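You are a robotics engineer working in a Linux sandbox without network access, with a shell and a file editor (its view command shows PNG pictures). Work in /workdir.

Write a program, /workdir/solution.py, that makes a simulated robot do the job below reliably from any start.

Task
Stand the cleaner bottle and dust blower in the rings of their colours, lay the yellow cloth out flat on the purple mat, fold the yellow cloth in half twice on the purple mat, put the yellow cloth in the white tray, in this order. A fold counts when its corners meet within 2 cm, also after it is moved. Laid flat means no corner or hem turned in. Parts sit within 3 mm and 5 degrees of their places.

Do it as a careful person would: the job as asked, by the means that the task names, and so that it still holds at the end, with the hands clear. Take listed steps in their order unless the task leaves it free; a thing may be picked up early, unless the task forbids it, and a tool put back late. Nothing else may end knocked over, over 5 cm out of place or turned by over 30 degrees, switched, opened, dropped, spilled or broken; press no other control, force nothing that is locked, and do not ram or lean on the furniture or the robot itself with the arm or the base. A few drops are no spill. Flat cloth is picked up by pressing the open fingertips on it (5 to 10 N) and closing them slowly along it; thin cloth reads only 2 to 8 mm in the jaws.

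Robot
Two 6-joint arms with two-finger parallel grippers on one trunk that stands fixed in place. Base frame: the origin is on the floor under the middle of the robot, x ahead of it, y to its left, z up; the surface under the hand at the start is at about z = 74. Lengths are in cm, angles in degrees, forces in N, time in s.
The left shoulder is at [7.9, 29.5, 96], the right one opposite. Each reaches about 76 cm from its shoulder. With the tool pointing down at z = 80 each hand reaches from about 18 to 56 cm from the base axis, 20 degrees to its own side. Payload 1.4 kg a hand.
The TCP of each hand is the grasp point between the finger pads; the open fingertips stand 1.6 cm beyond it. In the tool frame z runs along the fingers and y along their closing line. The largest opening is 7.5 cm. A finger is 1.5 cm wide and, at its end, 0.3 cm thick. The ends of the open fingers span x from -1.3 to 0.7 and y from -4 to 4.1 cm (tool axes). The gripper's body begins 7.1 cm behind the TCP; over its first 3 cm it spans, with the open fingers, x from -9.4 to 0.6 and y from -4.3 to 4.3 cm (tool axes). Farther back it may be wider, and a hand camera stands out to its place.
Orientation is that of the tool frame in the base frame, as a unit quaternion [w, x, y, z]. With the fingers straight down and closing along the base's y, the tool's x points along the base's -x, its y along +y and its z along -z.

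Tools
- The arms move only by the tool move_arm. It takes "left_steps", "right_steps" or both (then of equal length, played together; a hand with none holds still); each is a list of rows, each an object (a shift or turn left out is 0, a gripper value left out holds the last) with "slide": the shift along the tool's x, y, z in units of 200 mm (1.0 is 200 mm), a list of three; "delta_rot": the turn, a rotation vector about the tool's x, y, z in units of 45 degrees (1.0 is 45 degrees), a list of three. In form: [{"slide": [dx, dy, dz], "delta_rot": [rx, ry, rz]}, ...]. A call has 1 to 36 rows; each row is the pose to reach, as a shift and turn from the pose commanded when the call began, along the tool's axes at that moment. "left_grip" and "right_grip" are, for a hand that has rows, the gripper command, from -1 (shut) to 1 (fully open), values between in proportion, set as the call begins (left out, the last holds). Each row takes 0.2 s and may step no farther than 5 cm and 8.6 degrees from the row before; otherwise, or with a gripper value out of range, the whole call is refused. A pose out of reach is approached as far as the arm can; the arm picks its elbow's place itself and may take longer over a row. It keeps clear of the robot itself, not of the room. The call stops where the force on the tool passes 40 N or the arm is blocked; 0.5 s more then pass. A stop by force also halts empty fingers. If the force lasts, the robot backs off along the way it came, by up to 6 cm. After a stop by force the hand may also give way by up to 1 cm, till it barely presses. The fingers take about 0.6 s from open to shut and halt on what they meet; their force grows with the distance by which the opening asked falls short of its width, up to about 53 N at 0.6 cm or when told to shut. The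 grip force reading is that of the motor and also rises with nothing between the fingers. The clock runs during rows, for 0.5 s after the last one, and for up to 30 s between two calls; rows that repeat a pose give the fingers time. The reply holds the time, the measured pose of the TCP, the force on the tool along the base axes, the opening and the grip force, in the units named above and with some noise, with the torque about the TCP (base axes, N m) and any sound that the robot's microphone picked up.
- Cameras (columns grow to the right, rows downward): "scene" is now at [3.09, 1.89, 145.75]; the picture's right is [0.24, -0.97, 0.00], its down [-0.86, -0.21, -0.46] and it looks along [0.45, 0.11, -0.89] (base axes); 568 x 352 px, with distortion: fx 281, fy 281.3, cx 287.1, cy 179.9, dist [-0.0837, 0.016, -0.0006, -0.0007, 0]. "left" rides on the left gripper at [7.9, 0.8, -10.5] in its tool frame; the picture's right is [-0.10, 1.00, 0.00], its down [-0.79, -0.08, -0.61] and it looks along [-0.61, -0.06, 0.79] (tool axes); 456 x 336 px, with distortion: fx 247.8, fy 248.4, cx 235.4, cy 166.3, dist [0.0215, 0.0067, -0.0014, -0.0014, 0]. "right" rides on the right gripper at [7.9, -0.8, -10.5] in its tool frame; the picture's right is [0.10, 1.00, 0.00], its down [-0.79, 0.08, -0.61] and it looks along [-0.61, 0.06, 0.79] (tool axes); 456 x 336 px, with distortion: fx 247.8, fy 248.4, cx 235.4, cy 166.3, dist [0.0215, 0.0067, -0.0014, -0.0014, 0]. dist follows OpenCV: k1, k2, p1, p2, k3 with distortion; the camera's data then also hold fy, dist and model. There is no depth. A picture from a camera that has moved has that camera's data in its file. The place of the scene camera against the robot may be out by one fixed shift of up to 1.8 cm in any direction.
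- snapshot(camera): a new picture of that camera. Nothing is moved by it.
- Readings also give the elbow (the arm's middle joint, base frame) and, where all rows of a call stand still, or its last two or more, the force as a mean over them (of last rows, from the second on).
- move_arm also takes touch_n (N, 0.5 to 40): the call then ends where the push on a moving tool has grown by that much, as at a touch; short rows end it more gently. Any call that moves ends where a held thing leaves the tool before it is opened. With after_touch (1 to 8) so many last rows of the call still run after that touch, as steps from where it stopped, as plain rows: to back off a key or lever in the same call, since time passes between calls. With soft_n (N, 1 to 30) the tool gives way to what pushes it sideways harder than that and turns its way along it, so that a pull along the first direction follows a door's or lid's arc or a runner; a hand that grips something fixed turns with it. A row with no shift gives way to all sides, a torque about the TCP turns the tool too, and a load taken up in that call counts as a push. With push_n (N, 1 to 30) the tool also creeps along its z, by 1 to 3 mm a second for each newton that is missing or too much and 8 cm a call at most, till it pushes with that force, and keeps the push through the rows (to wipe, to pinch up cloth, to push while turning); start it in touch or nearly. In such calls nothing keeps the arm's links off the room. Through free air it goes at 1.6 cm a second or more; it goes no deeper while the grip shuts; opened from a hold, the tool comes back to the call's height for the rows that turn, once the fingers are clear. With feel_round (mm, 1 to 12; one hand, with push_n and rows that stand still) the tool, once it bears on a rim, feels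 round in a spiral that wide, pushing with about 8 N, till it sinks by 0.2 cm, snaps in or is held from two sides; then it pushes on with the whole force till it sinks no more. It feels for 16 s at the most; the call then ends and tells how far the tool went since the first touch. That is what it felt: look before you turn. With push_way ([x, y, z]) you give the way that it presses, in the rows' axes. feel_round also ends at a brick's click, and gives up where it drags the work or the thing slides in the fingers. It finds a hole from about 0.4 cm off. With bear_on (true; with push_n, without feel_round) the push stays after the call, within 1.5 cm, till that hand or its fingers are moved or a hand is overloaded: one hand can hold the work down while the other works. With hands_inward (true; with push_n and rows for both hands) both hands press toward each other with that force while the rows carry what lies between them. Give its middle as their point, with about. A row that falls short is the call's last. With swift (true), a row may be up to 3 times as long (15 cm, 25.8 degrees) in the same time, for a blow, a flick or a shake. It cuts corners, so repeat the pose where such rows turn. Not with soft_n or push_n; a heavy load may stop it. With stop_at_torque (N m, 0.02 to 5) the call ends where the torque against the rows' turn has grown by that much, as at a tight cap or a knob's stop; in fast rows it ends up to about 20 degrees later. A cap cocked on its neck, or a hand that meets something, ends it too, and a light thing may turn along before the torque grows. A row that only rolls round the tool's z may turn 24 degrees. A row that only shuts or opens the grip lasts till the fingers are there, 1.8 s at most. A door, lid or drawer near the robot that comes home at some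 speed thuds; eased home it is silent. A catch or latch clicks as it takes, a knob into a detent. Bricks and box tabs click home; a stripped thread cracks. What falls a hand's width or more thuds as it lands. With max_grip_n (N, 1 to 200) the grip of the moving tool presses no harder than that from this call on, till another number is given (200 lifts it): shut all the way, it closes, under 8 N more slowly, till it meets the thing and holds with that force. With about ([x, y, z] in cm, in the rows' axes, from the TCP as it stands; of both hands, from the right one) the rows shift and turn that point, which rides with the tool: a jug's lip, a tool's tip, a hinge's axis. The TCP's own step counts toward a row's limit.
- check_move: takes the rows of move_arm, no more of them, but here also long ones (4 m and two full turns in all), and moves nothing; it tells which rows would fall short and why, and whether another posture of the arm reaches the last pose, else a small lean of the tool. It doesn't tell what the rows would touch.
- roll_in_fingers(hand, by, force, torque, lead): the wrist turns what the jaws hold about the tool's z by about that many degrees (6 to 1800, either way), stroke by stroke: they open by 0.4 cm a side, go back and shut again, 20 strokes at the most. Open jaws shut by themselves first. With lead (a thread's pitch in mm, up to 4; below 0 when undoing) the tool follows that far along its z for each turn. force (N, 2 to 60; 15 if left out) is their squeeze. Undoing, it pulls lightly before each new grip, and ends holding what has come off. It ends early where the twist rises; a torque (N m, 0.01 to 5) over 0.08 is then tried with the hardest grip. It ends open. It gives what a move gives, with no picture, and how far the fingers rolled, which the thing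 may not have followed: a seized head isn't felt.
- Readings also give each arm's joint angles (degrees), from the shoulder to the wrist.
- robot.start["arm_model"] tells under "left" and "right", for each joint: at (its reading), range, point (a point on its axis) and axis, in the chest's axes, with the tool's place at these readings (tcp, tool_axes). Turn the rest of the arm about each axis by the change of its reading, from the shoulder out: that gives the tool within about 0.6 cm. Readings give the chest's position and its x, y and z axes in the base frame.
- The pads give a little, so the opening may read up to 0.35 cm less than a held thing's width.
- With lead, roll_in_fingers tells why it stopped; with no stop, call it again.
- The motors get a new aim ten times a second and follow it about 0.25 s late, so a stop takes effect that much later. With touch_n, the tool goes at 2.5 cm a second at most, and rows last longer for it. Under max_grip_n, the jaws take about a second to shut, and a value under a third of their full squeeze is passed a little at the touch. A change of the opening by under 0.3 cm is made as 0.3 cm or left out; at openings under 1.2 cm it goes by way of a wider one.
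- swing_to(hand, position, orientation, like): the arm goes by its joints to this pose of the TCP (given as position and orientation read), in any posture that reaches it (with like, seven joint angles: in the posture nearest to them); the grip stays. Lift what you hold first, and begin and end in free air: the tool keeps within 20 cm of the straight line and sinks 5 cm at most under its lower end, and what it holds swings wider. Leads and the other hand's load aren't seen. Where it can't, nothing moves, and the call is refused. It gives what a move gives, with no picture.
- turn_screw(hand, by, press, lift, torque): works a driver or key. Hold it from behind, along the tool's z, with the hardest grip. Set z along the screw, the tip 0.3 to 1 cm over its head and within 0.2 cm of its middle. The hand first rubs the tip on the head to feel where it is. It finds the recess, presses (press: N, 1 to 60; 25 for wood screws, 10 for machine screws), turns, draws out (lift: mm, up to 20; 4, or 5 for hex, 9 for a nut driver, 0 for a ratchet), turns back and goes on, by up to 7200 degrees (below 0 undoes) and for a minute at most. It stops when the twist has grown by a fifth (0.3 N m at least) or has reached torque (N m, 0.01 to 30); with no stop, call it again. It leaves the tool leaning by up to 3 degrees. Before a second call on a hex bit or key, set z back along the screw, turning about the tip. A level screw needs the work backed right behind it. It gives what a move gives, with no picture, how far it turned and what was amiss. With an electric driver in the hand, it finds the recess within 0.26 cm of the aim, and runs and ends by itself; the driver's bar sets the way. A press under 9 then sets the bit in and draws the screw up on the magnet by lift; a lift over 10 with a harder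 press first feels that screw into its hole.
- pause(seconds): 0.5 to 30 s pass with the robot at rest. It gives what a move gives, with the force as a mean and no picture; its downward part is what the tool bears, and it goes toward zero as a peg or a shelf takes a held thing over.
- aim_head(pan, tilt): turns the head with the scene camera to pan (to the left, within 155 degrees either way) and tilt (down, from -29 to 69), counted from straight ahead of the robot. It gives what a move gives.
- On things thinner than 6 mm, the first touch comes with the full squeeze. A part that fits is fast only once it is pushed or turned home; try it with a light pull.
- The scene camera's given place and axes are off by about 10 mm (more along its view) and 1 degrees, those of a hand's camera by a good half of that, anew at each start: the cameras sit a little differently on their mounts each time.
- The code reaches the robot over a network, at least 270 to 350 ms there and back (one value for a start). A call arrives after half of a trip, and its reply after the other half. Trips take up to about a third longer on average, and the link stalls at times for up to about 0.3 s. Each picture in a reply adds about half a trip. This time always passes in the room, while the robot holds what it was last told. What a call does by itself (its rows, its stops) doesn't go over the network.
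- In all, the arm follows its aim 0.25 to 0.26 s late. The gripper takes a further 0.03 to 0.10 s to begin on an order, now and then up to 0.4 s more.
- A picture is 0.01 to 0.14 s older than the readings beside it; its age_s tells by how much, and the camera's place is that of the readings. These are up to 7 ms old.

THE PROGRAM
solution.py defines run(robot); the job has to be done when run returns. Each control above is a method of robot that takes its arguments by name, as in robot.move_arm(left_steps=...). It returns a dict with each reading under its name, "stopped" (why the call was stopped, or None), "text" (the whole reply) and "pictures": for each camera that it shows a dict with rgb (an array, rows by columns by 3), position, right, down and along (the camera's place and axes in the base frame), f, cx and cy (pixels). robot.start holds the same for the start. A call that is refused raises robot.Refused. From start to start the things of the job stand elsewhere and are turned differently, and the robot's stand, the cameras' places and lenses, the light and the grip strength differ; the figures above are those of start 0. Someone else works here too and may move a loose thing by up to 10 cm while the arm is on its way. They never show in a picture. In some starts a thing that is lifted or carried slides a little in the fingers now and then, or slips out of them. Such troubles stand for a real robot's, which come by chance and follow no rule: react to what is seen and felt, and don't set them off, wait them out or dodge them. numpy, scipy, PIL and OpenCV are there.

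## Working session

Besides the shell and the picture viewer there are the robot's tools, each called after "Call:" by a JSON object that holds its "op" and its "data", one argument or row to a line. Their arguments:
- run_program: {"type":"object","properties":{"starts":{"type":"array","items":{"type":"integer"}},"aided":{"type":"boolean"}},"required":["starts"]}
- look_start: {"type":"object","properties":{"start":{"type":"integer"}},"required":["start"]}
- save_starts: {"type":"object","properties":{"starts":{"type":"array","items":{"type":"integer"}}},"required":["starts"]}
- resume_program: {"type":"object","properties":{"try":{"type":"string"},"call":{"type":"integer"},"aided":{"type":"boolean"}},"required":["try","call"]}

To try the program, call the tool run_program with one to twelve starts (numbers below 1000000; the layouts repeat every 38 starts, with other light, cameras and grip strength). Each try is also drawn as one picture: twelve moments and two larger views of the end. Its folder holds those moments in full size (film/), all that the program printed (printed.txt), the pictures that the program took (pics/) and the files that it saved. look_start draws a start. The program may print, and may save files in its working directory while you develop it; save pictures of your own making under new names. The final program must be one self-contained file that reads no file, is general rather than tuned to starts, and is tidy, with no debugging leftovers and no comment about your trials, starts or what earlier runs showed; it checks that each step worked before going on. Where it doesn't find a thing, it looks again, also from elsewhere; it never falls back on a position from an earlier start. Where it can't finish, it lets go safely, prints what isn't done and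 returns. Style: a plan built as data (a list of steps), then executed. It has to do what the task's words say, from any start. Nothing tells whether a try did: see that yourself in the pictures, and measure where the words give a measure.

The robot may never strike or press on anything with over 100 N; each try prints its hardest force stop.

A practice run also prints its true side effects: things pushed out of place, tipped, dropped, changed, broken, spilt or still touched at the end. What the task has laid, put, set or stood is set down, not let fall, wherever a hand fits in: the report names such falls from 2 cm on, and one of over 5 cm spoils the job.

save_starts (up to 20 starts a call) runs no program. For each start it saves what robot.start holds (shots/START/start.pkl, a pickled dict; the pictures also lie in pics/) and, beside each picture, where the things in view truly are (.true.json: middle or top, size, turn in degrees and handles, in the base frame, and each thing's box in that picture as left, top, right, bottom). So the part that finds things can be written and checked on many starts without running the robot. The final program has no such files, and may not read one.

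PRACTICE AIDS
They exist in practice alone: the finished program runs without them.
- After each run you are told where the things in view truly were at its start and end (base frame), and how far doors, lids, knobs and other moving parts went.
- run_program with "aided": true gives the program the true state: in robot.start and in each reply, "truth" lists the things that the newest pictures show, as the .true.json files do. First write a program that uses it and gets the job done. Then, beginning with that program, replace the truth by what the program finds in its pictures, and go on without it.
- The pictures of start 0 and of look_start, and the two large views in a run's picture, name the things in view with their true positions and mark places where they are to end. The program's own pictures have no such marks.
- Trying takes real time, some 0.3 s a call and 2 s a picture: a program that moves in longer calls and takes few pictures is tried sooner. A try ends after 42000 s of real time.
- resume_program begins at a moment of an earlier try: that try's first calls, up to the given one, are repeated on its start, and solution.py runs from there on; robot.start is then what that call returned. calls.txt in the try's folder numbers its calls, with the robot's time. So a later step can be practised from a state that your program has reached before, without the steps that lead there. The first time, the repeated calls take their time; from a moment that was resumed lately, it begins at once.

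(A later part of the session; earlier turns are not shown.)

```bash
cd /workdir && ls && wc -l src/* dev/* && cat src/10_geometry.py src/20_rig.py
```

```text
__pycache__
dev
pics
runs
shots
solution.py
src
start0
view
   228 src/10_geometry.py
   137 src/20_rig.py
   176 src/30_survey.py
   173 src/40_things.py
    82 src/50_sheet.py
   164 src/60_job.py
   301 src/70_stand.py
   234 src/80_cloth.py
     2 dev/b.sh
    64 dev/base.py
    70 dev/calib.py
    30 dev/calib2.py
    25 dev/cam.py
    75 dev/cl.py
     4 dev/d.sh
    38 dev/e1.py
    22 dev/e10.py
    30 dev/e11.py
    47 dev/e12.py
    46 dev/e13.py
    13 dev/e14.py
    12 dev/e15.py
    12 dev/e16.py
     8 dev/e17.py
    13 dev/e18.py
    12 dev/e19.py
    27 dev/e2.py
    15 dev/e3.py
    35 dev/e4.py
    38 dev/e5.py
    14 dev/e6.py
    25 dev/e7.py
    26 dev/e8.py
    26 dev/e9.py
    19 dev/g.py
    91 dev/hooks.py
    27 dev/kin.py
    15 dev/lib.py
    15 dev/mont.py
     9 dev/off.py
    14 dev/p.py
    26 dev/replay.py
    21 dev/t.py
    22 dev/t2.py
    22 dev/top.py
   235 dev/x.py
  2740 total
import math

import cv2
import numpy as np
from scipy.spatial.transform import Rotation

HANDS = ("left", "right")
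UP = np.array([0.0, 0.0, 1.0])
FINGERS_DOWN = np.diag([-1.0, 1.0, -1.0])
TIP = 1.6             # the fingertips stand this far beyond the TCP
JAWS = 7.5            # largest opening

# Hue and its leeway, range of saturation, range of brightness.
COLOURS = {"purple": (266, 30, (0.2, 1), (0.1, 1)), "yellow": (48, 17, (0.28, 1), (0.06, 1)),
           "red": (2, 20, (0.4, 1), (0.08, 1)), "blue": (214, 21, (0.33, 1), (0.1, 1)),
           "pale": (0, 180, (0, 0.27), (0.25, 1)), "black": (0, 180, (0, 1), (0, 0.27))}


class Trouble(Exception):
    """A step cannot be finished."""


class Setback(Exception):
    """One attempt at a step has failed."""


# ---------------------------------------------------------------- geometry

def turn(vector):
    """Rotation matrix of a rotation vector in degrees."""
    return Rotation.from_rotvec(np.array(vector, float), degrees=True).as_matrix()


def turn_of(matrix):
    return Rotation.from_matrix(matrix).as_rotvec(degrees=True)


def unit(v):
    v = np.asarray(v, float)
    return v / (np.linalg.norm(v, axis=-1, keepdims=True) + 1e-12)


def length(v):
    return np.linalg.norm(v, axis=-1)


def heading(degrees):
    return np.array([math.cos(math.radians(degrees)), math.sin(math.radians(degrees))])


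def bearing(v):
    return math.degrees(math.atan2(v[1], v[0]))


def wrap(degrees, period=360.0):
    return (degrees + period / 2) % period - period / 2


def left_of(v):
    v = np.asarray(v, float)
    return np.stack([-v[..., 1], v[..., 0]], -1)


def at(xy, z):
    xy = np.asarray(xy, float)[..., :2]
    return np.concatenate([xy, np.broadcast_to(z, xy.shape[:-1])[..., None]], -1)


def facing(yaw, lean=0.0, roll=0.0):
    """Tool axes with the camera looking along yaw and the fingers leaning that way from straight down."""
    return turn([0, 0, yaw]) @ turn([0, -lean, 0]) @ FINGERS_DOWN @ turn([0, 0, roll])


def other(hand):
    return HANDS[hand == "left"]


class Linkage:
    """Closed-form kinematics of one arm, with its lengths taken from the arm model."""

    JOINTS = [0, 1, 3, 4, 5, 6]

    def __init__(self, model, chest):
        points = np.array(model["point"], float)[self.JOINTS] + chest
        axes = unit(np.array(model["axis"], float)[self.JOINTS])
        self.limits = np.array(model["range"], float)[self.JOINTS]
        self.base = points[0, :2]
        self.sign = np.sign(axes[0, 2])
        self.shoulder = np.array([length(points[1, :2] - self.base), points[1, 2]])
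        self.upper = length(points[2] - points[1])
        self.fore = length(points[3] - points[2])
        reading = np.array(model["at"], float)[self.JOINTS]
        out = at(heading(self.sign * reading[0]), 0)
        forearm = points[3] - points[2]
        self.crook = reading[1] + reading[2] - math.degrees(math.atan2(forearm @ out, forearm[2]))
        wrist = points[4] + axes[4] * ((points[3] - points[4]) @ axes[4])
        self.link = length(wrist - points[3])
        self.wrist = np.array(model["tool_axes"], float) @ (wrist - chest - model["tcp"])

    def chain(self, q):
        """Shoulder, elbow and both wrist joints, then the TCP and the tool axes."""
        yaw = self.sign * q[0]
        out = at(heading(yaw), 0)
        joints = [at(self.base, self.shoulder[1]) + out * self.shoulder[0]]
        pitch = q[1] + q[2] + q[3]
        for size, angle in ((self.upper, q[1]), (self.fore, q[1] + q[2] - self.crook), (self.link, pitch)):
            joints.append(joints[-1] + size * (out * math.sin(math.radians(angle)) + UP * math.cos(math.radians(angle))))
        first, second, third = turn([[0, 0, yaw], [0, pitch - 180, 0], [self.sign * (90 - q[4]), 0, 0]])
        axes = first @ second @ third @ FINGERS_DOWN @ turn([0, 0, self.sign * q[5]])
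        return np.array(joints), joints[-1] - axes @ self.wrist, axes

    def forward(self, q):
        return self.chain(q)[1:]

    def inverse(self, position, axes):
        """Joint angles for a tool pose; a negative elbow angle says that it is too far away."""
        wrist = position + axes @ self.wrist
        yaw = bearing(wrist[:2] - self.base)
        out = at(heading(yaw), 0)
        along = axes[:, 2]
        pitch = math.atan2(along @ out, along[2]) % (2 * math.pi)
        swing = math.degrees(math.asin(np.clip(along[:2] @ left_of(out), -1, 1)))
        r = length(wrist[:2] - self.base) - self.shoulder[0] - self.link * math.sin(pitch)
        z = wrist[2] - self.shoulder[1] - self.link * math.cos(pitch)
        cosine = (r * r + z * z - self.upper ** 2 - self.fore ** 2) / (2 * self.upper * self.fore)
        bend = math.acos(min(max(cosine, -1), 1))
        shoulder = math.degrees(math.atan2(r, z) - math.atan2(self.fore * math.sin(bend), self.upper + self.fore * math.cos(bend)))
        elbow = math.degrees(bend) + self.crook - 200 * max(cosine - 1, 0)
        back = out * math.cos(pitch) - UP * math.sin(pitch)
        roll = math.degrees(math.atan2(-(back @ axes[:, 1]), back @ axes[:, 0]))
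        return np.array([self.sign * yaw, shoulder, elbow, math.degrees(pitch) - shoulder - elbow,
                         90 - self.sign * swing, self.sign * roll])

    def slack(self, q):
        """Degrees left before a joint ends or the elbow is straight."""
        return min((q - self.limits[:, 0]).min(), (self.limits[:, 1] - q).min(), q[2] - self.crook - 12)


class View:
    """A picture with its camera: projects points of the room and casts rays through pixels."""

    def __init__(self, picture):
        self.rgb = np.asarray(picture["rgb"])
        self.given = (np.array(picture["position"], float),
                      Rotation.from_matrix(np.array([picture[k] for k in ("right", "down", "along")], float).T).as_matrix())
        self.position, self.axes = self.given
        self.focal = picture["f"]
        self.lens = np.array([[picture["f"], 0, picture["cx"]], [0, picture.get("fy", picture["f"]), picture["cy"]], [0, 0, 1.0]])
        self.distortion = np.array(picture.get("dist", np.zeros(5)), float)
        self.smooth = cv2.GaussianBlur(self.rgb.astype(np.float32), (0, 0), 0.7)
        self.hue, self.saturation, self.value = cv2.split(cv2.cvtColor(self.smooth / 255, cv2.COLOR_RGB2HSV))
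        self.colours = {}

    def project(self, points):
        local = (np.asarray(points, float) - self.position) @ self.axes
        x, y = np.moveaxis(local[..., :2] / np.maximum(local[..., 2:], 1e-3), -1, 0)
        r2 = np.minimum(x * x + y * y, 2.5)
        k1, k2, p1, p2, k3 = self.distortion
        gain = 1 + r2 * (k1 + r2 * (k2 + r2 * k3))
        u = x * gain + 2 * p1 * x * y + p2 * (r2 + 2 * x * x)
        v = y * gain + p1 * (r2 + 2 * y * y) + 2 * p2 * x * y
        return np.stack([u, v], -1) * self.lens.diagonal()[:2] + self.lens[:2, 2]

    def local_rays(self, pixels):
        pixels = np.asarray(pixels, float)
        if not pixels.size:
            return np.zeros((0, 3))
        flat = cv2.undistortPointsIter(pixels.reshape(-1, 1, 2), self.lens, self.distortion, None, None,
                                       (cv2.TERM_CRITERIA_COUNT, 12, 0))
        return unit(at(flat.reshape(pixels.shape), 1.0))

    def rays(self, pixels):
        return self.local_rays(pixels) @ self.axes.T

    def on_plane(self, pixels, z):
        rays = self.rays(pixels)
        return self.position + rays * ((z - self.position[2]) / np.minimum(rays[..., 2:], -1e-3))

    def shows(self, pixels, margin=2):
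        height, width = self.hue.shape
        return np.all((pixels >= margin) & (pixels <= np.array([width, height]) - 1 - margin), -1)

    def colour(self, name):
        """Which pixels have a named colour."""
        if name not in self.colours:
            hue, width, saturation, value = COLOURS[name]
            self.colours[name] = ((np.abs(wrap(self.hue - hue)) <= width) & (self.saturation >= saturation[0]) &
                                  (self.saturation <= saturation[1]) & (self.value >= value[0]) & (self.value <= value[1]))
        return self.colours[name]


def sample(image, pixels):
    """Values of an image between its pixels; zero outside of it."""
    spots = np.asarray(pixels, np.float32)
    rows = spots.reshape(-1, spots.shape[-2] if spots.ndim > 1 else 1, 2)
    if not rows.size:
        return np.zeros(spots.shape[:-1] + image.shape[2:])
    return cv2.remap(np.asarray(image, np.float32), rows, None, cv2.INTER_LINEAR).reshape(spots.shape[:-1] + image.shape[2:])


def outlines(mask, least=100):
    found = cv2.findContours(mask.astype(np.uint8), cv2.RETR_EXTERNAL, cv2.CHAIN_APPROX_NONE)[0]
    return sorted((c[:, 0].astype(float) for c in found if cv2.contourArea(c) >= least), key=len, reverse=True)


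def outward(outline, span=3):
    """Unit normals of a closed outline."""
    normals = unit(left_of(np.roll(outline, -span, 0) - np.roll(outline, span, 0)))
    return -normals * np.sign(cv2.contourArea(outline.astype(np.float32), True))


def steepest(image, pixels, normals, reach):
    """Where a grey image rises most along each normal, or a coloured one changes most, and by how much a pixel."""
    steps = np.arange(-reach - 0.5, reach + 0.51, 0.25)
    values = sample(image, pixels[:, None] + steps[:, None] * normals[:, None])
    rise = values[:, 4:] - values[:, :-4]
    if rise.ndim == 3:
        rise = length(rise)
    peak = rise.max(1)
    near = np.abs(np.arange(rise.shape[1]) - rise.argmax(1)[:, None]) < 8
    weight = np.clip(rise - 0.7 * peak[:, None], 0, None) * near
    return pixels + normals * (weight @ steps[2:-2] / (weight.sum(1) + 1e-9))[:, None], peak


def grid(reach, step):
    """Points of a square grid round the origin."""
    ticks = np.arange(-reach, reach + step / 2, step)
    return np.stack(np.meshgrid(ticks, ticks, indexing="ij"), -1).reshape(-1, 2)


# ---------------------------------------------------------------- the robot

# Balls (x, y, z, radius in the tool's frame) that cover a finger, from its inner face on, and the rest of the hand.
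FINGER_BALLS = np.array([(0, 0.15, 1, 0.6), (-1, 0.7, -2, 1.4), (-1, 1, -5.5, 1.5), (-4, 1, -5.5, 1.5), (-8, 1, -7, 1.5)])
HAND_BALLS = np.array([(-4.4, 0, -12, 4.6), (-4.4, 0, -17, 4.5), (8, 0, -11, 2.4)])
LIMB_RADII = (7.0, 5.5, 4.5)


def hand_balls(opening=JAWS):
    finger = FINGER_BALLS + [0, opening / 2, 0, 0]
    return np.vstack([finger, finger * [1, -1, 1, 1], HAND_BALLS])


def room_between(a, b):
    """The least distance between two sets of balls."""
    return (length(a[:, None, :3] - b[:, :3]) - a[:, 3:] - b[:, 3]).min()


class Arm:
    """One arm: its linkage, its calibration and the pose that it was last told."""

    def __init__(self, hand, start):
        self.hand = hand
        self.linkage = Linkage(start["arm_model"][hand], np.array(start["chest position"], float))
        self.offsets = np.zeros(6)
        self.take(start)
        self.told = self.read
        self.adrift = False

    def take(self, reply):
        w, x, y, z = reply[self.hand + "_orientation"]
        self.read = np.array(reply[self.hand + "_position"], float), Rotation.from_quat([x, y, z, w]).as_matrix()
        self.joints = self.linkage.inverse(*self.read)
        self.gap = reply[self.hand + "_finger_gap"]
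        self.force = np.array(reply.get(self.hand + "_mean force", reply[self.hand + "_ft_force"]), float)

    @property
    def pose(self):
        """Where the tool truly is."""
        return self.linkage.forward(self.joints + self.offsets)

    @property
    def goal(self):
        """Where the tool would truly be if it had followed its last command exactly."""
        return self.linkage.forward(self.linkage.inverse(*self.told) + self.offsets)

    def command_for(self, pose):
        q = self.linkage.inverse(*pose)
        if q[2] <= self.linkage.crook:
            return pose
        return self.linkage.forward(q - self.offsets)

    def slack(self, pose):
        return self.linkage.slack(self.linkage.inverse(*pose) - self.offsets)

    def bearing_to(self, point):
        return bearing(np.asarray(point)[:2] - self.linkage.base)

    def balls(self, pose):
        """Balls that cover the whole arm when its tool has a pose."""
        joints, hand = self.linkage.chain(self.linkage.inverse(*pose))[0], hand_balls(4.5)
        limbs = [np.c_[np.linspace(a, b, 6), np.full(6, radius)] for a, b, radius in zip(joints, joints[1:], LIMB_RADII)]
        return np.vstack(limbs + [np.c_[pose[0] + hand[:, :3] @ pose[1].T, hand[:, 3]]])


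def between(a, b, share):
    return a[0] + (b[0] - a[0]) * share, a[1] @ turn(turn_of(a[1].T @ b[1]) * share)


def shifted(pose, shift):
    return pose[0] + shift, pose[1]


def in_steps(starts, legs, step, twist=7.5):
    """Cuts the legs of a way into steps; a leg holds one pose for each hand."""
    rows = []
    for leg in legs:
        count = max(max(length(b[0] - a[0]) / step, length(turn_of(a[1].T @ b[1])) / twist) for a, b in zip(starts, leg))
        count = max(1, math.ceil(count))
        rows += [[between(a, b, (i + 1) / count) for a, b in zip(starts, leg)] for i in range(count)]
        starts = leg
    return rows


class Rig:
    """The robot, moved by true poses in the base frame."""

    def __init__(self, robot):
        self.robot = robot
        self.arms = {hand: Arm(hand, robot.start) for hand in HANDS}

    def call(self, name, **arguments):
        reply = getattr(self.robot, name)(**arguments)
        if "left_position" in reply:
            for arm in self.arms.values():
                arm.take(reply)
        return reply

    def move(self, ways, step=3.5, hold=0, opening=None, exact=False, **options):
        """Moves the hands through their way points, step cm a row; says whether they got through.

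        With exact, the command makes up for how far each hand now rests off its last command."""
        arms = [self.arms[hand] for hand in ways]
        ways = [way if isinstance(way, list) else [way] for way in ways.values()]
        if exact:
            ways = [[shifted(pose, np.clip(arm.goal[0] - arm.pose[0], -1, 1)) for pose in way] for arm, way in zip(arms, ways)]
        rows = in_steps([arm.goal for arm in arms], zip(*ways), step)
        rows = [[arm.command_for(pose) for arm, pose in zip(arms, row)] for row in rows + rows[-1:] * hold]
        rows = in_steps([arm.told for arm in arms], rows, 4.9, 8.4)
        for first in range(0, len(rows), 36):
            part = rows[first:first + 36]
            arguments = dict(options)
            for arm, poses in zip(arms, zip(*part)):
                position, axes = arm.told
                arguments[arm.hand + "_steps"] = [{"slide": ((p - position) @ axes / 20).round(6).tolist(),
                                                   "delta_rot": (turn_of(axes.T @ a) / 45).round(6).tolist()} for p, a in poses]
                if opening is not None:
                    arguments[arm.hand + "_grip"] = 2 * opening / JAWS - 1
            reply = self.call("move_arm", **arguments)
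            yielding = "push_n" in options or "soft_n" in options
            short = bool(reply["stopped"])
            for arm, pose in zip(arms, part[-1]):
                short |= not yielding and (length(arm.read[0] - pose[0]) > 2.5 or length(turn_of(arm.read[1].T @ pose[1])) > 8)
            for arm, pose in zip(arms, part[-1]):
                arm.told = arm.read if short or yielding or arm.adrift else pose
                arm.adrift = short or yielding
            if short:
                return False
        return True

    def grip(self, hands, opening, **options):
        """Opens or shuts fingers with the hands at rest."""
        for hand in hands:
            options.update({hand + "_steps": [{}], hand + "_grip": 2 * opening / JAWS - 1})
        self.call("move_arm", **options)
```

```bash
cd /workdir && cat src/30_survey.py src/40_things.py
```

```text
# ---------------------------------------------------------------- calibration against the mat

MAT = np.array([69.2, 49.2])                    # depth and width
TIP_SEEN = np.array([0.62, 3.95, 1.32])        # the corner of an open finger that its camera sees as its end


def mat_border(view):
    """Pixels where the purple meets its pale border."""
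    mask = cv2.morphologyEx(view.colour("purple").astype(np.uint8), cv2.MORPH_OPEN, np.ones((3, 3)))
    green = view.smooth[..., 1]
    found = [np.zeros((0, 2))]
    for outline in outlines(mask, 300):
        pixels, normals = outline[::4], outward(outline)[::4]
        edge, rise = steepest(green, pixels, normals, 3)
        inside, outside = sample(green, edge - 3 * normals), sample(green, edge + 1.5 * normals)
        keep = view.shows(edge, 5) & (rise > 0.07 * inside) & (outside > 1.2 * inside)
        keep &= sample(view.saturation, edge + 1.5 * normals) < 0.3
        found.append(edge[keep])
    return np.vstack(found)


def finger_ends(views):
    """The ends of both open fingers, which stay dark while the room behind them changes."""
    light = np.mean([view.value for view in views], 0)
    floor = np.percentile(light[230:], 30)
    mask = cv2.morphologyEx((light < (floor + np.median(light[60:200])) / 2).astype(np.uint8), cv2.MORPH_OPEN, np.ones((3, 3)))
    count, labels, stats, _ = cv2.connectedComponentsWithStats(mask[:235])
    fingers = sorted((k for k in range(1, count) if stats[k, 1] + stats[k, 3] == 235), key=lambda k: -stats[k, 4])[:2]
    ends = []
    for k in sorted(fingers, key=lambda k: stats[k, 0]):
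        v = stats[k, 1]
        u = int(np.flatnonzero(labels[v] == k).mean())
        if not (90 < v < 200 and 100 < u < 370):
            return None
        patch = cv2.resize(light[v - 8:v + 16, u - 12:u + 12], None, fx=4, fy=4, interpolation=cv2.INTER_CUBIC)
        shape = outlines(patch < (np.median(patch[:16]) + np.percentile(patch[-24:], 10)) / 2)
        if not shape:
            return None
        ends.append((shape[0][shape[0][:, 1] <= shape[0][:, 1].min() + 5].mean(0) + 0.5) / 4 - 0.5 + [u - 12, v - 8])
    return np.array(ends) if len(ends) == 2 else None


class Survey:
    """Finds the joints' offsets, the cameras' mounts and the mat's place from pictures of its border."""

    PARTS = {"left": slice(0, 12), "right": slice(12, 24), "scene": slice(24, 33), "mat": slice(33, 37)}
    ARM_SPREAD = [1.0, 1.0, 1.5, 2.0, 2.0, 2.0, 0.6, 0.6, 0.8, 0.7, 0.7, 0.7]
    SPREAD = np.array(ARM_SPREAD * 2 + [0.8, 0.8, 1.2, 1.0, 1.0, 1.0, 1.0, 1.0, 1.0] + [30, 30, 30, 0.3])

    def __init__(self, rig):
        self.rig = rig
        self.state = np.zeros(37)
        self.prior = np.zeros(37)
        self.state[36] = self.prior[36] = 74.0
        self.borders = []
        self.fingers = {}
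        self.mounts = {}

    @property
    def table(self):
        return self.state[36]

    @property
    def mat_middle(self):
        return self.state[33:35]

    @property
    def mat_yaw(self):
        return self.state[35]

    def to_mat(self, xy):
        return (np.asarray(xy)[..., :2] - self.mat_middle) @ turn([0, 0, self.mat_yaw])[:2, :2]

    def from_mat(self, xy):
        return np.asarray(xy, float) @ turn([0, 0, self.mat_yaw])[:2, :2].T + self.mat_middle

    def camera(self, view, state):
        """True place and axes of the camera that took a picture."""
        part = state[self.PARTS[view.name]]
        position, axes = view.given
        if view.name == "scene":
            return position + axes @ part[:3] + part[6:], axes @ turn(part[3:6])
        true = self.rig.arms[view.name].linkage.forward(view.joints + part[:6])
        change = true[1] @ view.tool[1].T
        return true[0] + change @ (position + axes @ part[6:9] - view.tool[0]), change @ axes @ turn(part[9:])

    def view(self, name, picture):
        view = View(picture)
        view.name = name
        if name in HANDS:
            arm = self.rig.arms[name]
            view.joints, view.tool, view.hand_pose, view.gap = arm.joints, arm.read, arm.pose, arm.gap
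            self.mounts.setdefault(name, ((view.given[0] - arm.read[0]) @ arm.read[1], arm.read[1].T @ view.given[1]))
        view.position, view.axes = self.camera(view, self.state)
        return view

    def look(self, name):
        return self.view(name, self.rig.call("snapshot", camera=name)["pictures"][name])

    def add(self, view):
        """Takes a picture into the calibration."""
        pixels = mat_border(view)
        if len(pixels) > 20:
            self.borders.append((view, view.local_rays(pixels)))

    def add_fingers(self, views):
        """Takes the fingertips of one hand into the calibration, from several of its pictures."""
        ends = finger_ends(views)
        if ends is not None:
            self.fingers[views[0].name] = views[0].local_rays(ends)

    def tips_seen(self, hand, state):
        """Both open fingertips in the axes of their camera."""
        part = state[self.PARTS[hand]]
        position, axes = self.mounts[hand]
        return (TIP_SEEN * [[1, -1, 1], [1, 1, 1]] - position - axes @ part[6:9]) @ axes @ turn(part[9:])

    def border_misses(self, view, rays, state):
        """By how many pixels each ray misses each of the mat's four edges, and where it meets the table."""
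        position, axes = self.camera(view, state)
        frame = turn([0, 0, state[35]])
        origin = (position - state[[33, 34, 36]]) @ frame
        rays = rays @ axes.T @ frame
        normals = unit(np.array([[origin[2], 0, side * MAT[0] / 2 - origin[0]] for side in (1, -1)] +
                                [[0, origin[2], side * MAT[1] / 2 - origin[1]] for side in (1, -1)]))
        return rays @ normals.T * view.focal, origin[:2] - rays[:, :2] * origin[2] / np.minimum(rays[:, 2:], -1e-3)

    def find_mat(self, view):
        """First guess of the mat's place: the rectangle that runs through most of the border."""
        points = view.on_plane(mat_border(view), self.table)[:, :2]
        inside = view.on_plane(np.argwhere(view.colour("purple"))[::25, ::-1], self.table)[:, :2]
        if len(points) < 40 or len(inside) < 100:
            return False
        middle = np.median(inside, 0)
        shifts = np.arange(-25, 25, 0.5)
        best = (0,)
        for yaw in bearing(middle) + np.arange(-44, 45):
            frame = turn([0, 0, yaw])[:2, :2]
            local = (points - middle) @ frame
            votes = [np.exp(-((np.abs(local[:, k] - shifts[:, None]) - MAT[k] / 2) / 1.5) ** 2).sum(1) -
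                     len(points) * (np.abs(((inside - middle) @ frame)[:, k] - shifts[:, None]) > MAT[k] / 2 + 3).mean(1)
                     for k in (0, 1)]
            best = max(best, (votes[0].max() + votes[1].max(), yaw, *(middle + frame @ shifts[[v.argmax() for v in votes]])))
        self.state[33:36] = self.prior[33:36] = best[2], best[3], best[1]
        return best[0] > 30

    def solve(self, scales=(16, 8, 4, 2, 1, 0.7, 0.7)):
        """Robust least squares over all pictures so far; gives the typical miss in pixels."""
        for scale in scales:
            normal = np.diag(self.SPREAD ** -2.0)
            slope = normal @ (self.state - self.prior)
            seen = []
            for name, misses, sigma in self.terms(scale):
                columns = np.r_[self.PARTS[name], self.PARTS["mat"]]
                miss = misses(self.state)
                change = np.array([misses(self.state + 1e-3 * np.eye(37)[k]) - miss for k in columns]) * 1e3
                weight = 1 / sigma ** 2 / (1 + (miss / scale) ** 2) ** 2 if sigma > 1 else np.full(len(miss), sigma ** -2)
                normal[np.ix_(columns, columns)] += change * weight @ change.T
                slope[columns] += change @ (weight * miss)
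                seen.append(miss)
            self.state = self.state - np.linalg.solve(normal, slope)
        for hand in HANDS:
            self.rig.arms[hand].offsets = self.state[self.PARTS[hand]][:6]
        return np.median(np.abs(np.concatenate(seen)))

    def terms(self, scale):
        for view, rays in self.borders:
            misses, spots = self.border_misses(view, rays, self.state)
            beyond = np.abs(spots) > MAT / 2 + scale
            edge = (np.abs(misses) + 1e3 * beyond[:, [1, 1, 0, 0]]).argmin(1)
            pick = np.arange(len(rays)), edge
            yield view.name, lambda s, v=view, r=rays, p=pick: self.border_misses(v, r, s)[0][p], 4.0
        for hand, rays in self.fingers.items():
            yield hand, lambda s, h=hand, r=rays: 250 * (unit(self.tips_seen(h, s)) - r).ravel(), 0.8


# ---------------------------------------------------------------- the bottle, the blower and the tray

class Shape:
    """A solid of revolution. Its pose is the middle of its foot and a frame whose z is its axis."""

    def __init__(self, name, colour, parts, circles, hole=0.0):
        self.name, self.colour, self.circles, self.hole = name, colour, circles, hole
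        self.colours = [colour for colour, _ in parts]
        self.profile = np.concatenate([line for _, line in parts]).astype(float)
        self.height, self.radius = self.profile.max(0)
        rows = []
        for index, (_, line) in enumerate(parts):
            for a, b in zip(np.array(line[:-1], float), np.array(line[1:], float)):
                count = math.ceil(length(b - a) / 0.45)
                rows += [(*(a + (b - a) * (k + 0.5) / count), *unit(b - a), index) for k in range(count)]
        self.levels, self.radii, self.rises, self.spreads, self.parts = np.array(rows).T
        self.main = max(index for index, name in enumerate(self.colours) if name == colour)
        self.middle = self.levels[self.parts == self.main].mean()

    def hides(self, pose, points, eye, margin=-0.06):
        """Whether the shape stands between the eye and each point."""
        way = points[:, None] + unit(eye - points)[:, None] * np.arange(0.15, 14, 0.3)[:, None]
        local = (way - pose[0]) @ pose[1]
        level, radius = local[..., 2], length(local[..., :2])
        inside = (level > -margin) & (level < self.height + margin) & (radius > self.hole - margin - 0.1)
        return (inside & (radius < np.interp(level, *self.profile.T) + margin)).any(1)

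    def side(self, eye, angles):
        """Points on the side, in the shape's frame, at given angles from the direction of the eye."""
        angles = angles + math.atan2(eye[1], eye[0])
        out = at(np.stack([np.cos(angles), np.sin(angles)], -1), 0)
        return out * self.radii[:, None, None] + UP * self.levels[:, None, None], out

    def blot(self, view, pose, margin=0.0):
        """Takes the shape out of a picture's mask of its colour."""
        points, out = self.side(UP, np.radians(np.tile(np.arange(0, 360, 30.0), (len(self.levels), 1))))
        pixels = view.project(pose[0] + (points + margin * out).reshape(-1, 3) @ pose[1].T)
        hull = cv2.convexHull(np.clip(pixels, -2000, 2000).astype(np.int32))
        view.colour(self.colour)[cv2.fillConvexPoly(np.zeros(view.hue.shape, np.uint8), hull, 1) > 0] = False

    def likeness(self, view, pose, shifts=np.zeros((1, 3))):
        """How well the picture shows the shape's colours at a pose, for each shift of it."""
        eye = (view.position - pose[0]) @ pose[1]
        points, out = self.side(eye, np.radians(np.tile(np.arange(-165, 180, 30.0), (len(self.levels), 1))))
        normals = out * self.rises[:, None, None] - UP * self.spreads[:, None, None]
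        front = np.sum(normals * unit(eye - points), -1) > 0.2
        parts, points = np.tile(self.parts[:, None], 12)[front], pose[0] + points[front] @ pose[1].T
        seen = ~self.hides(pose, points, view.position)
        score = np.ones(len(shifts))
        for index, colour in enumerate(self.colours):
            spots = points[seen & (parts == index)]
            if len(spots) > 2:
                pixels = view.project(spots + shifts[:, None])
                share = np.where(view.shows(pixels, 0), sample(view.colour(colour), pixels), 0.6).mean(1)
                score *= share if index == self.main else 0.5 + share / 2
        return score

    def search(self, view, pose, reach, step):
        """The best score and pose within reach of a pose."""
        shifts = at(grid(reach, step), 0)
        score = self.likeness(view, pose, shifts)
        return score.max(), (pose[0] + shifts[score >= 0.97 * score.max()].mean(0), pose[1])

    def edges(self, eye, squeezed):
        """Points and tangents of the outline and the sharp circles, in the shape's frame."""
        cosine = (self.radii + self.spreads * (eye[2] - self.levels) / np.maximum(self.rises, 1e-3)) / length(eye[:2])
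        points, out = self.side(eye, np.arccos(np.clip(cosine, -1, 1))[:, None] * [-1, 1])
        tangents = out * self.spreads[:, None, None] + UP * self.rises[:, None, None]
        keep = (np.abs(cosine) < 0.98) & (np.abs(self.levels - squeezed[0]) > squeezed[1])
        ring = at([heading(a) for a in range(0, 360, 10)], 0)
        return (np.vstack([points[keep].reshape(-1, 3)] + [ring * radius + UP * level for level, radius in self.circles]),
                np.vstack([tangents[keep].reshape(-1, 3)] + [np.cross(UP, ring)] * len(self.circles)))

    def fit(self, view, pose, spread, axes=np.eye(3), squeezed=(0, -1), cover=None):
        """Shifts and turns a pose, within a spread along given axes, till its edges lie on the picture's.

        Gives the share of the edges that were found, and the pose."""
        pivot = pose[0] + pose[1][:, 2] * self.height / 2

        def moved(x):
            change = turn(axes @ x[3:])
            return pivot + axes @ x[:3] + change @ (pose[0] - pivot), change @ pose[1]

        def pixels_of(points, x):
            base, frame = moved(x)
            return view.project(base + points @ frame.T)

        x = np.zeros(6)
        for reach, scale in ((8, 5), (6, 3), (4, 2), (3, 1.2), (2, 0.8), (2, 0.6)):
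            base, frame = moved(x)
            points, tangents = self.edges((view.position - base) @ frame, squeezed)
            spots = base + points @ frame.T
            keep = view.shows(view.project(spots), 4) & ~self.hides((base, frame), spots, view.position)
            if cover:
                keep &= ~cover[0].hides(cover[1], spots, view.position, 0.3)
            if keep.sum() < 12:
                return 0.0, pose
            points, pixels = points[keep], pixels_of(points[keep], x)
            normals = unit(left_of(pixels_of(points + 0.01 * tangents[keep], x) - pixels))
            found, rise = steepest(view.smooth, pixels, normals, reach)
            miss = np.sum((found - pixels) * normals, 1)
            change = np.array([np.sum((pixels_of(points, x + 1e-3 * e) - pixels) * normals, 1) for e in np.eye(6)]) * 1e3
            weight = np.clip(rise / 15, 0, 1) ** 2 / (1 + (miss / scale) ** 2) ** 2 / (1 + scale) ** 2
            firmness = np.array(spread, float) ** -2
            x += np.linalg.solve(change * weight @ change.T + np.diag(firmness), change @ (weight * miss) - firmness * x)
        return np.mean((np.abs(miss) < 1.2) & (rise > 4)), moved(x)

    def find(self, view, table, allowed):
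        """Searches a whole picture for the shape, standing or lying; gives the best score and pose."""
        lying = [turn([0, 0, yaw]) @ turn([0, 90, 0]) for yaw in range(0, 360, 15)]
        _, _, stats, middles = cv2.connectedComponentsWithStats(view.colour(self.colour).astype(np.uint8))
        best = 0.0, None
        for area, pixel in zip(stats[1:, 4], middles[1:]):
            for frame in [np.eye(3)] + lying:
                middle = view.on_plane(pixel, table + (self.middle if frame[2, 2] > 0.5 else self.radius))
                size = area * (length(middle - view.position) / view.focal) ** 2
                if 6 < size < 150 and allowed(middle):
                    score, pose = self.search(view, (middle - frame[:, 2] * self.middle, frame), 2.4, 0.8)
                    best = max(best, (score * (1 if frame[2, 2] > 0.5 else 0.85), pose), key=lambda entry: entry[0])
        return self.search(view, best[1], 1.5, 0.25) if best[1] else best


def ring_shape(colour, height, inner, outer):
    parts = [(colour, [(0, outer), (height, outer), (height, inner)])]
    ring = Shape(colour + " ring", colour, parts, [(0, outer), (height, outer), (height, inner), (0, inner)], inner)
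    ring.profile = ring.profile[:2]
    return ring


BOTTLE = Shape("cleaner bottle", "blue",
               [("blue", [(0, 1.85), (0.15, 2), (2, 2)]), ("pale", [(2, 2.05), (7.3, 2.05)]),
                ("blue", [(7.3, 2.05), (8.7, 2.05), (9.7, 2), (11.3, 1.05), (11.6, 1.05)]),
                ("pale", [(11.6, 1.2), (12.8, 1.2), (12.81, 0.73), (14.4, 0.73)])],
               [(0.05, 1.95), (2, 2.05), (7.3, 2.05), (8.7, 2.05)])
BLOWER = Shape("dust blower", "red",
               [("black", [(0, 1.5), (1.7, 1.5)]),
                ("red", [(1.7, 1.55), (2, 1.9), (2.5, 2.14), (3, 2.27), (4, 2.4), (5, 2.44), (6, 2.4), (7, 2.25),
                         (7.5, 2.1), (8, 1.75), (8.35, 0.9)]),
                ("black", [(8.35, 0.87), (9, 0.87), (9.4, 0.38), (12.8, 0.18)])],
               [(0, 1.5), (8.35, 0.87)])
RINGS = {BOTTLE: ring_shape("blue", 3.16, 2.2, 2.67), BLOWER: ring_shape("red", 1.44, 1.7, 2.16)}
GRIP_LEVEL = {BOTTLE: 8.0, BLOWER: 5.9}
SQUEEZED = {BOTTLE: (7.8, 1.5), BLOWER: (5.4, 2.9)}     # the levels whose outline the fingers change: middle and reach

TRAY = np.array([33.0, 25.6])                   # outer depth and width
TRAY_FLOOR, TRAY_RIM = 0.4, 2.8                 # over the table
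RING_SPOTS = {BOTTLE: (12.4, 5.0), BLOWER: (12.4, -5.0)}
CLOTH_SPOT = (-3.8, 0.0)                        # the middle of the large compartment


def find_tray(view, table, near, yaw):
    """Middle and turn of the tray: the rectangle that is pale within its rim and darker outside."""
    along = np.linspace(-0.45, 0.45, 12)
    sides = [(np.c_[along, np.full(12, s / 2)], (0, s)) for s in (1, -1)] + [(np.c_[np.full(12, s / 2), along], (s, 0)) for s in (1, -1)]
    rim = np.vstack([line * TRAY for line, _ in sides])
    out = np.repeat([normal for _, normal in sides], 12, 0)
    pale = view.smooth.min(2)
    best = 0.0, np.asarray(near, float), yaw
    for reach, step, turns, band in ((18, 1.5, np.arange(-30, 31, 6), 1.6), (1.5, 0.5, np.arange(-4, 5), 0.8), (0.5, 0.25, (-0.5, 0, 0.5), 0.5)):
        middles, tried = best[1] + grid(reach, step), []
        for angle in best[2] + np.array(turns):
            frame = turn([0, 0, angle])[:2, :2]
            inside, outside = (sample(pale, view.project(at(middles[:, None] + (rim + side * band * out) @ frame.T, table + TRAY_RIM)))
                               for side in (-1, 1))
            score = np.clip((inside - outside) / (inside + outside + 20), -0.1, 0.2).mean(1)
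            for thing, spot in RING_SPOTS.items():
                top = at(middles + frame @ spot, table + RINGS[thing].height)[:, None] + at(grid(2, 1), 0)
                score += 0.1 * sample(view.colour(thing.colour), view.project(top)).mean(1)
            tried.append((score.max(), middles[score.argmax()], angle))
        best = max(tried, key=lambda entry: entry[0])
    return best
```

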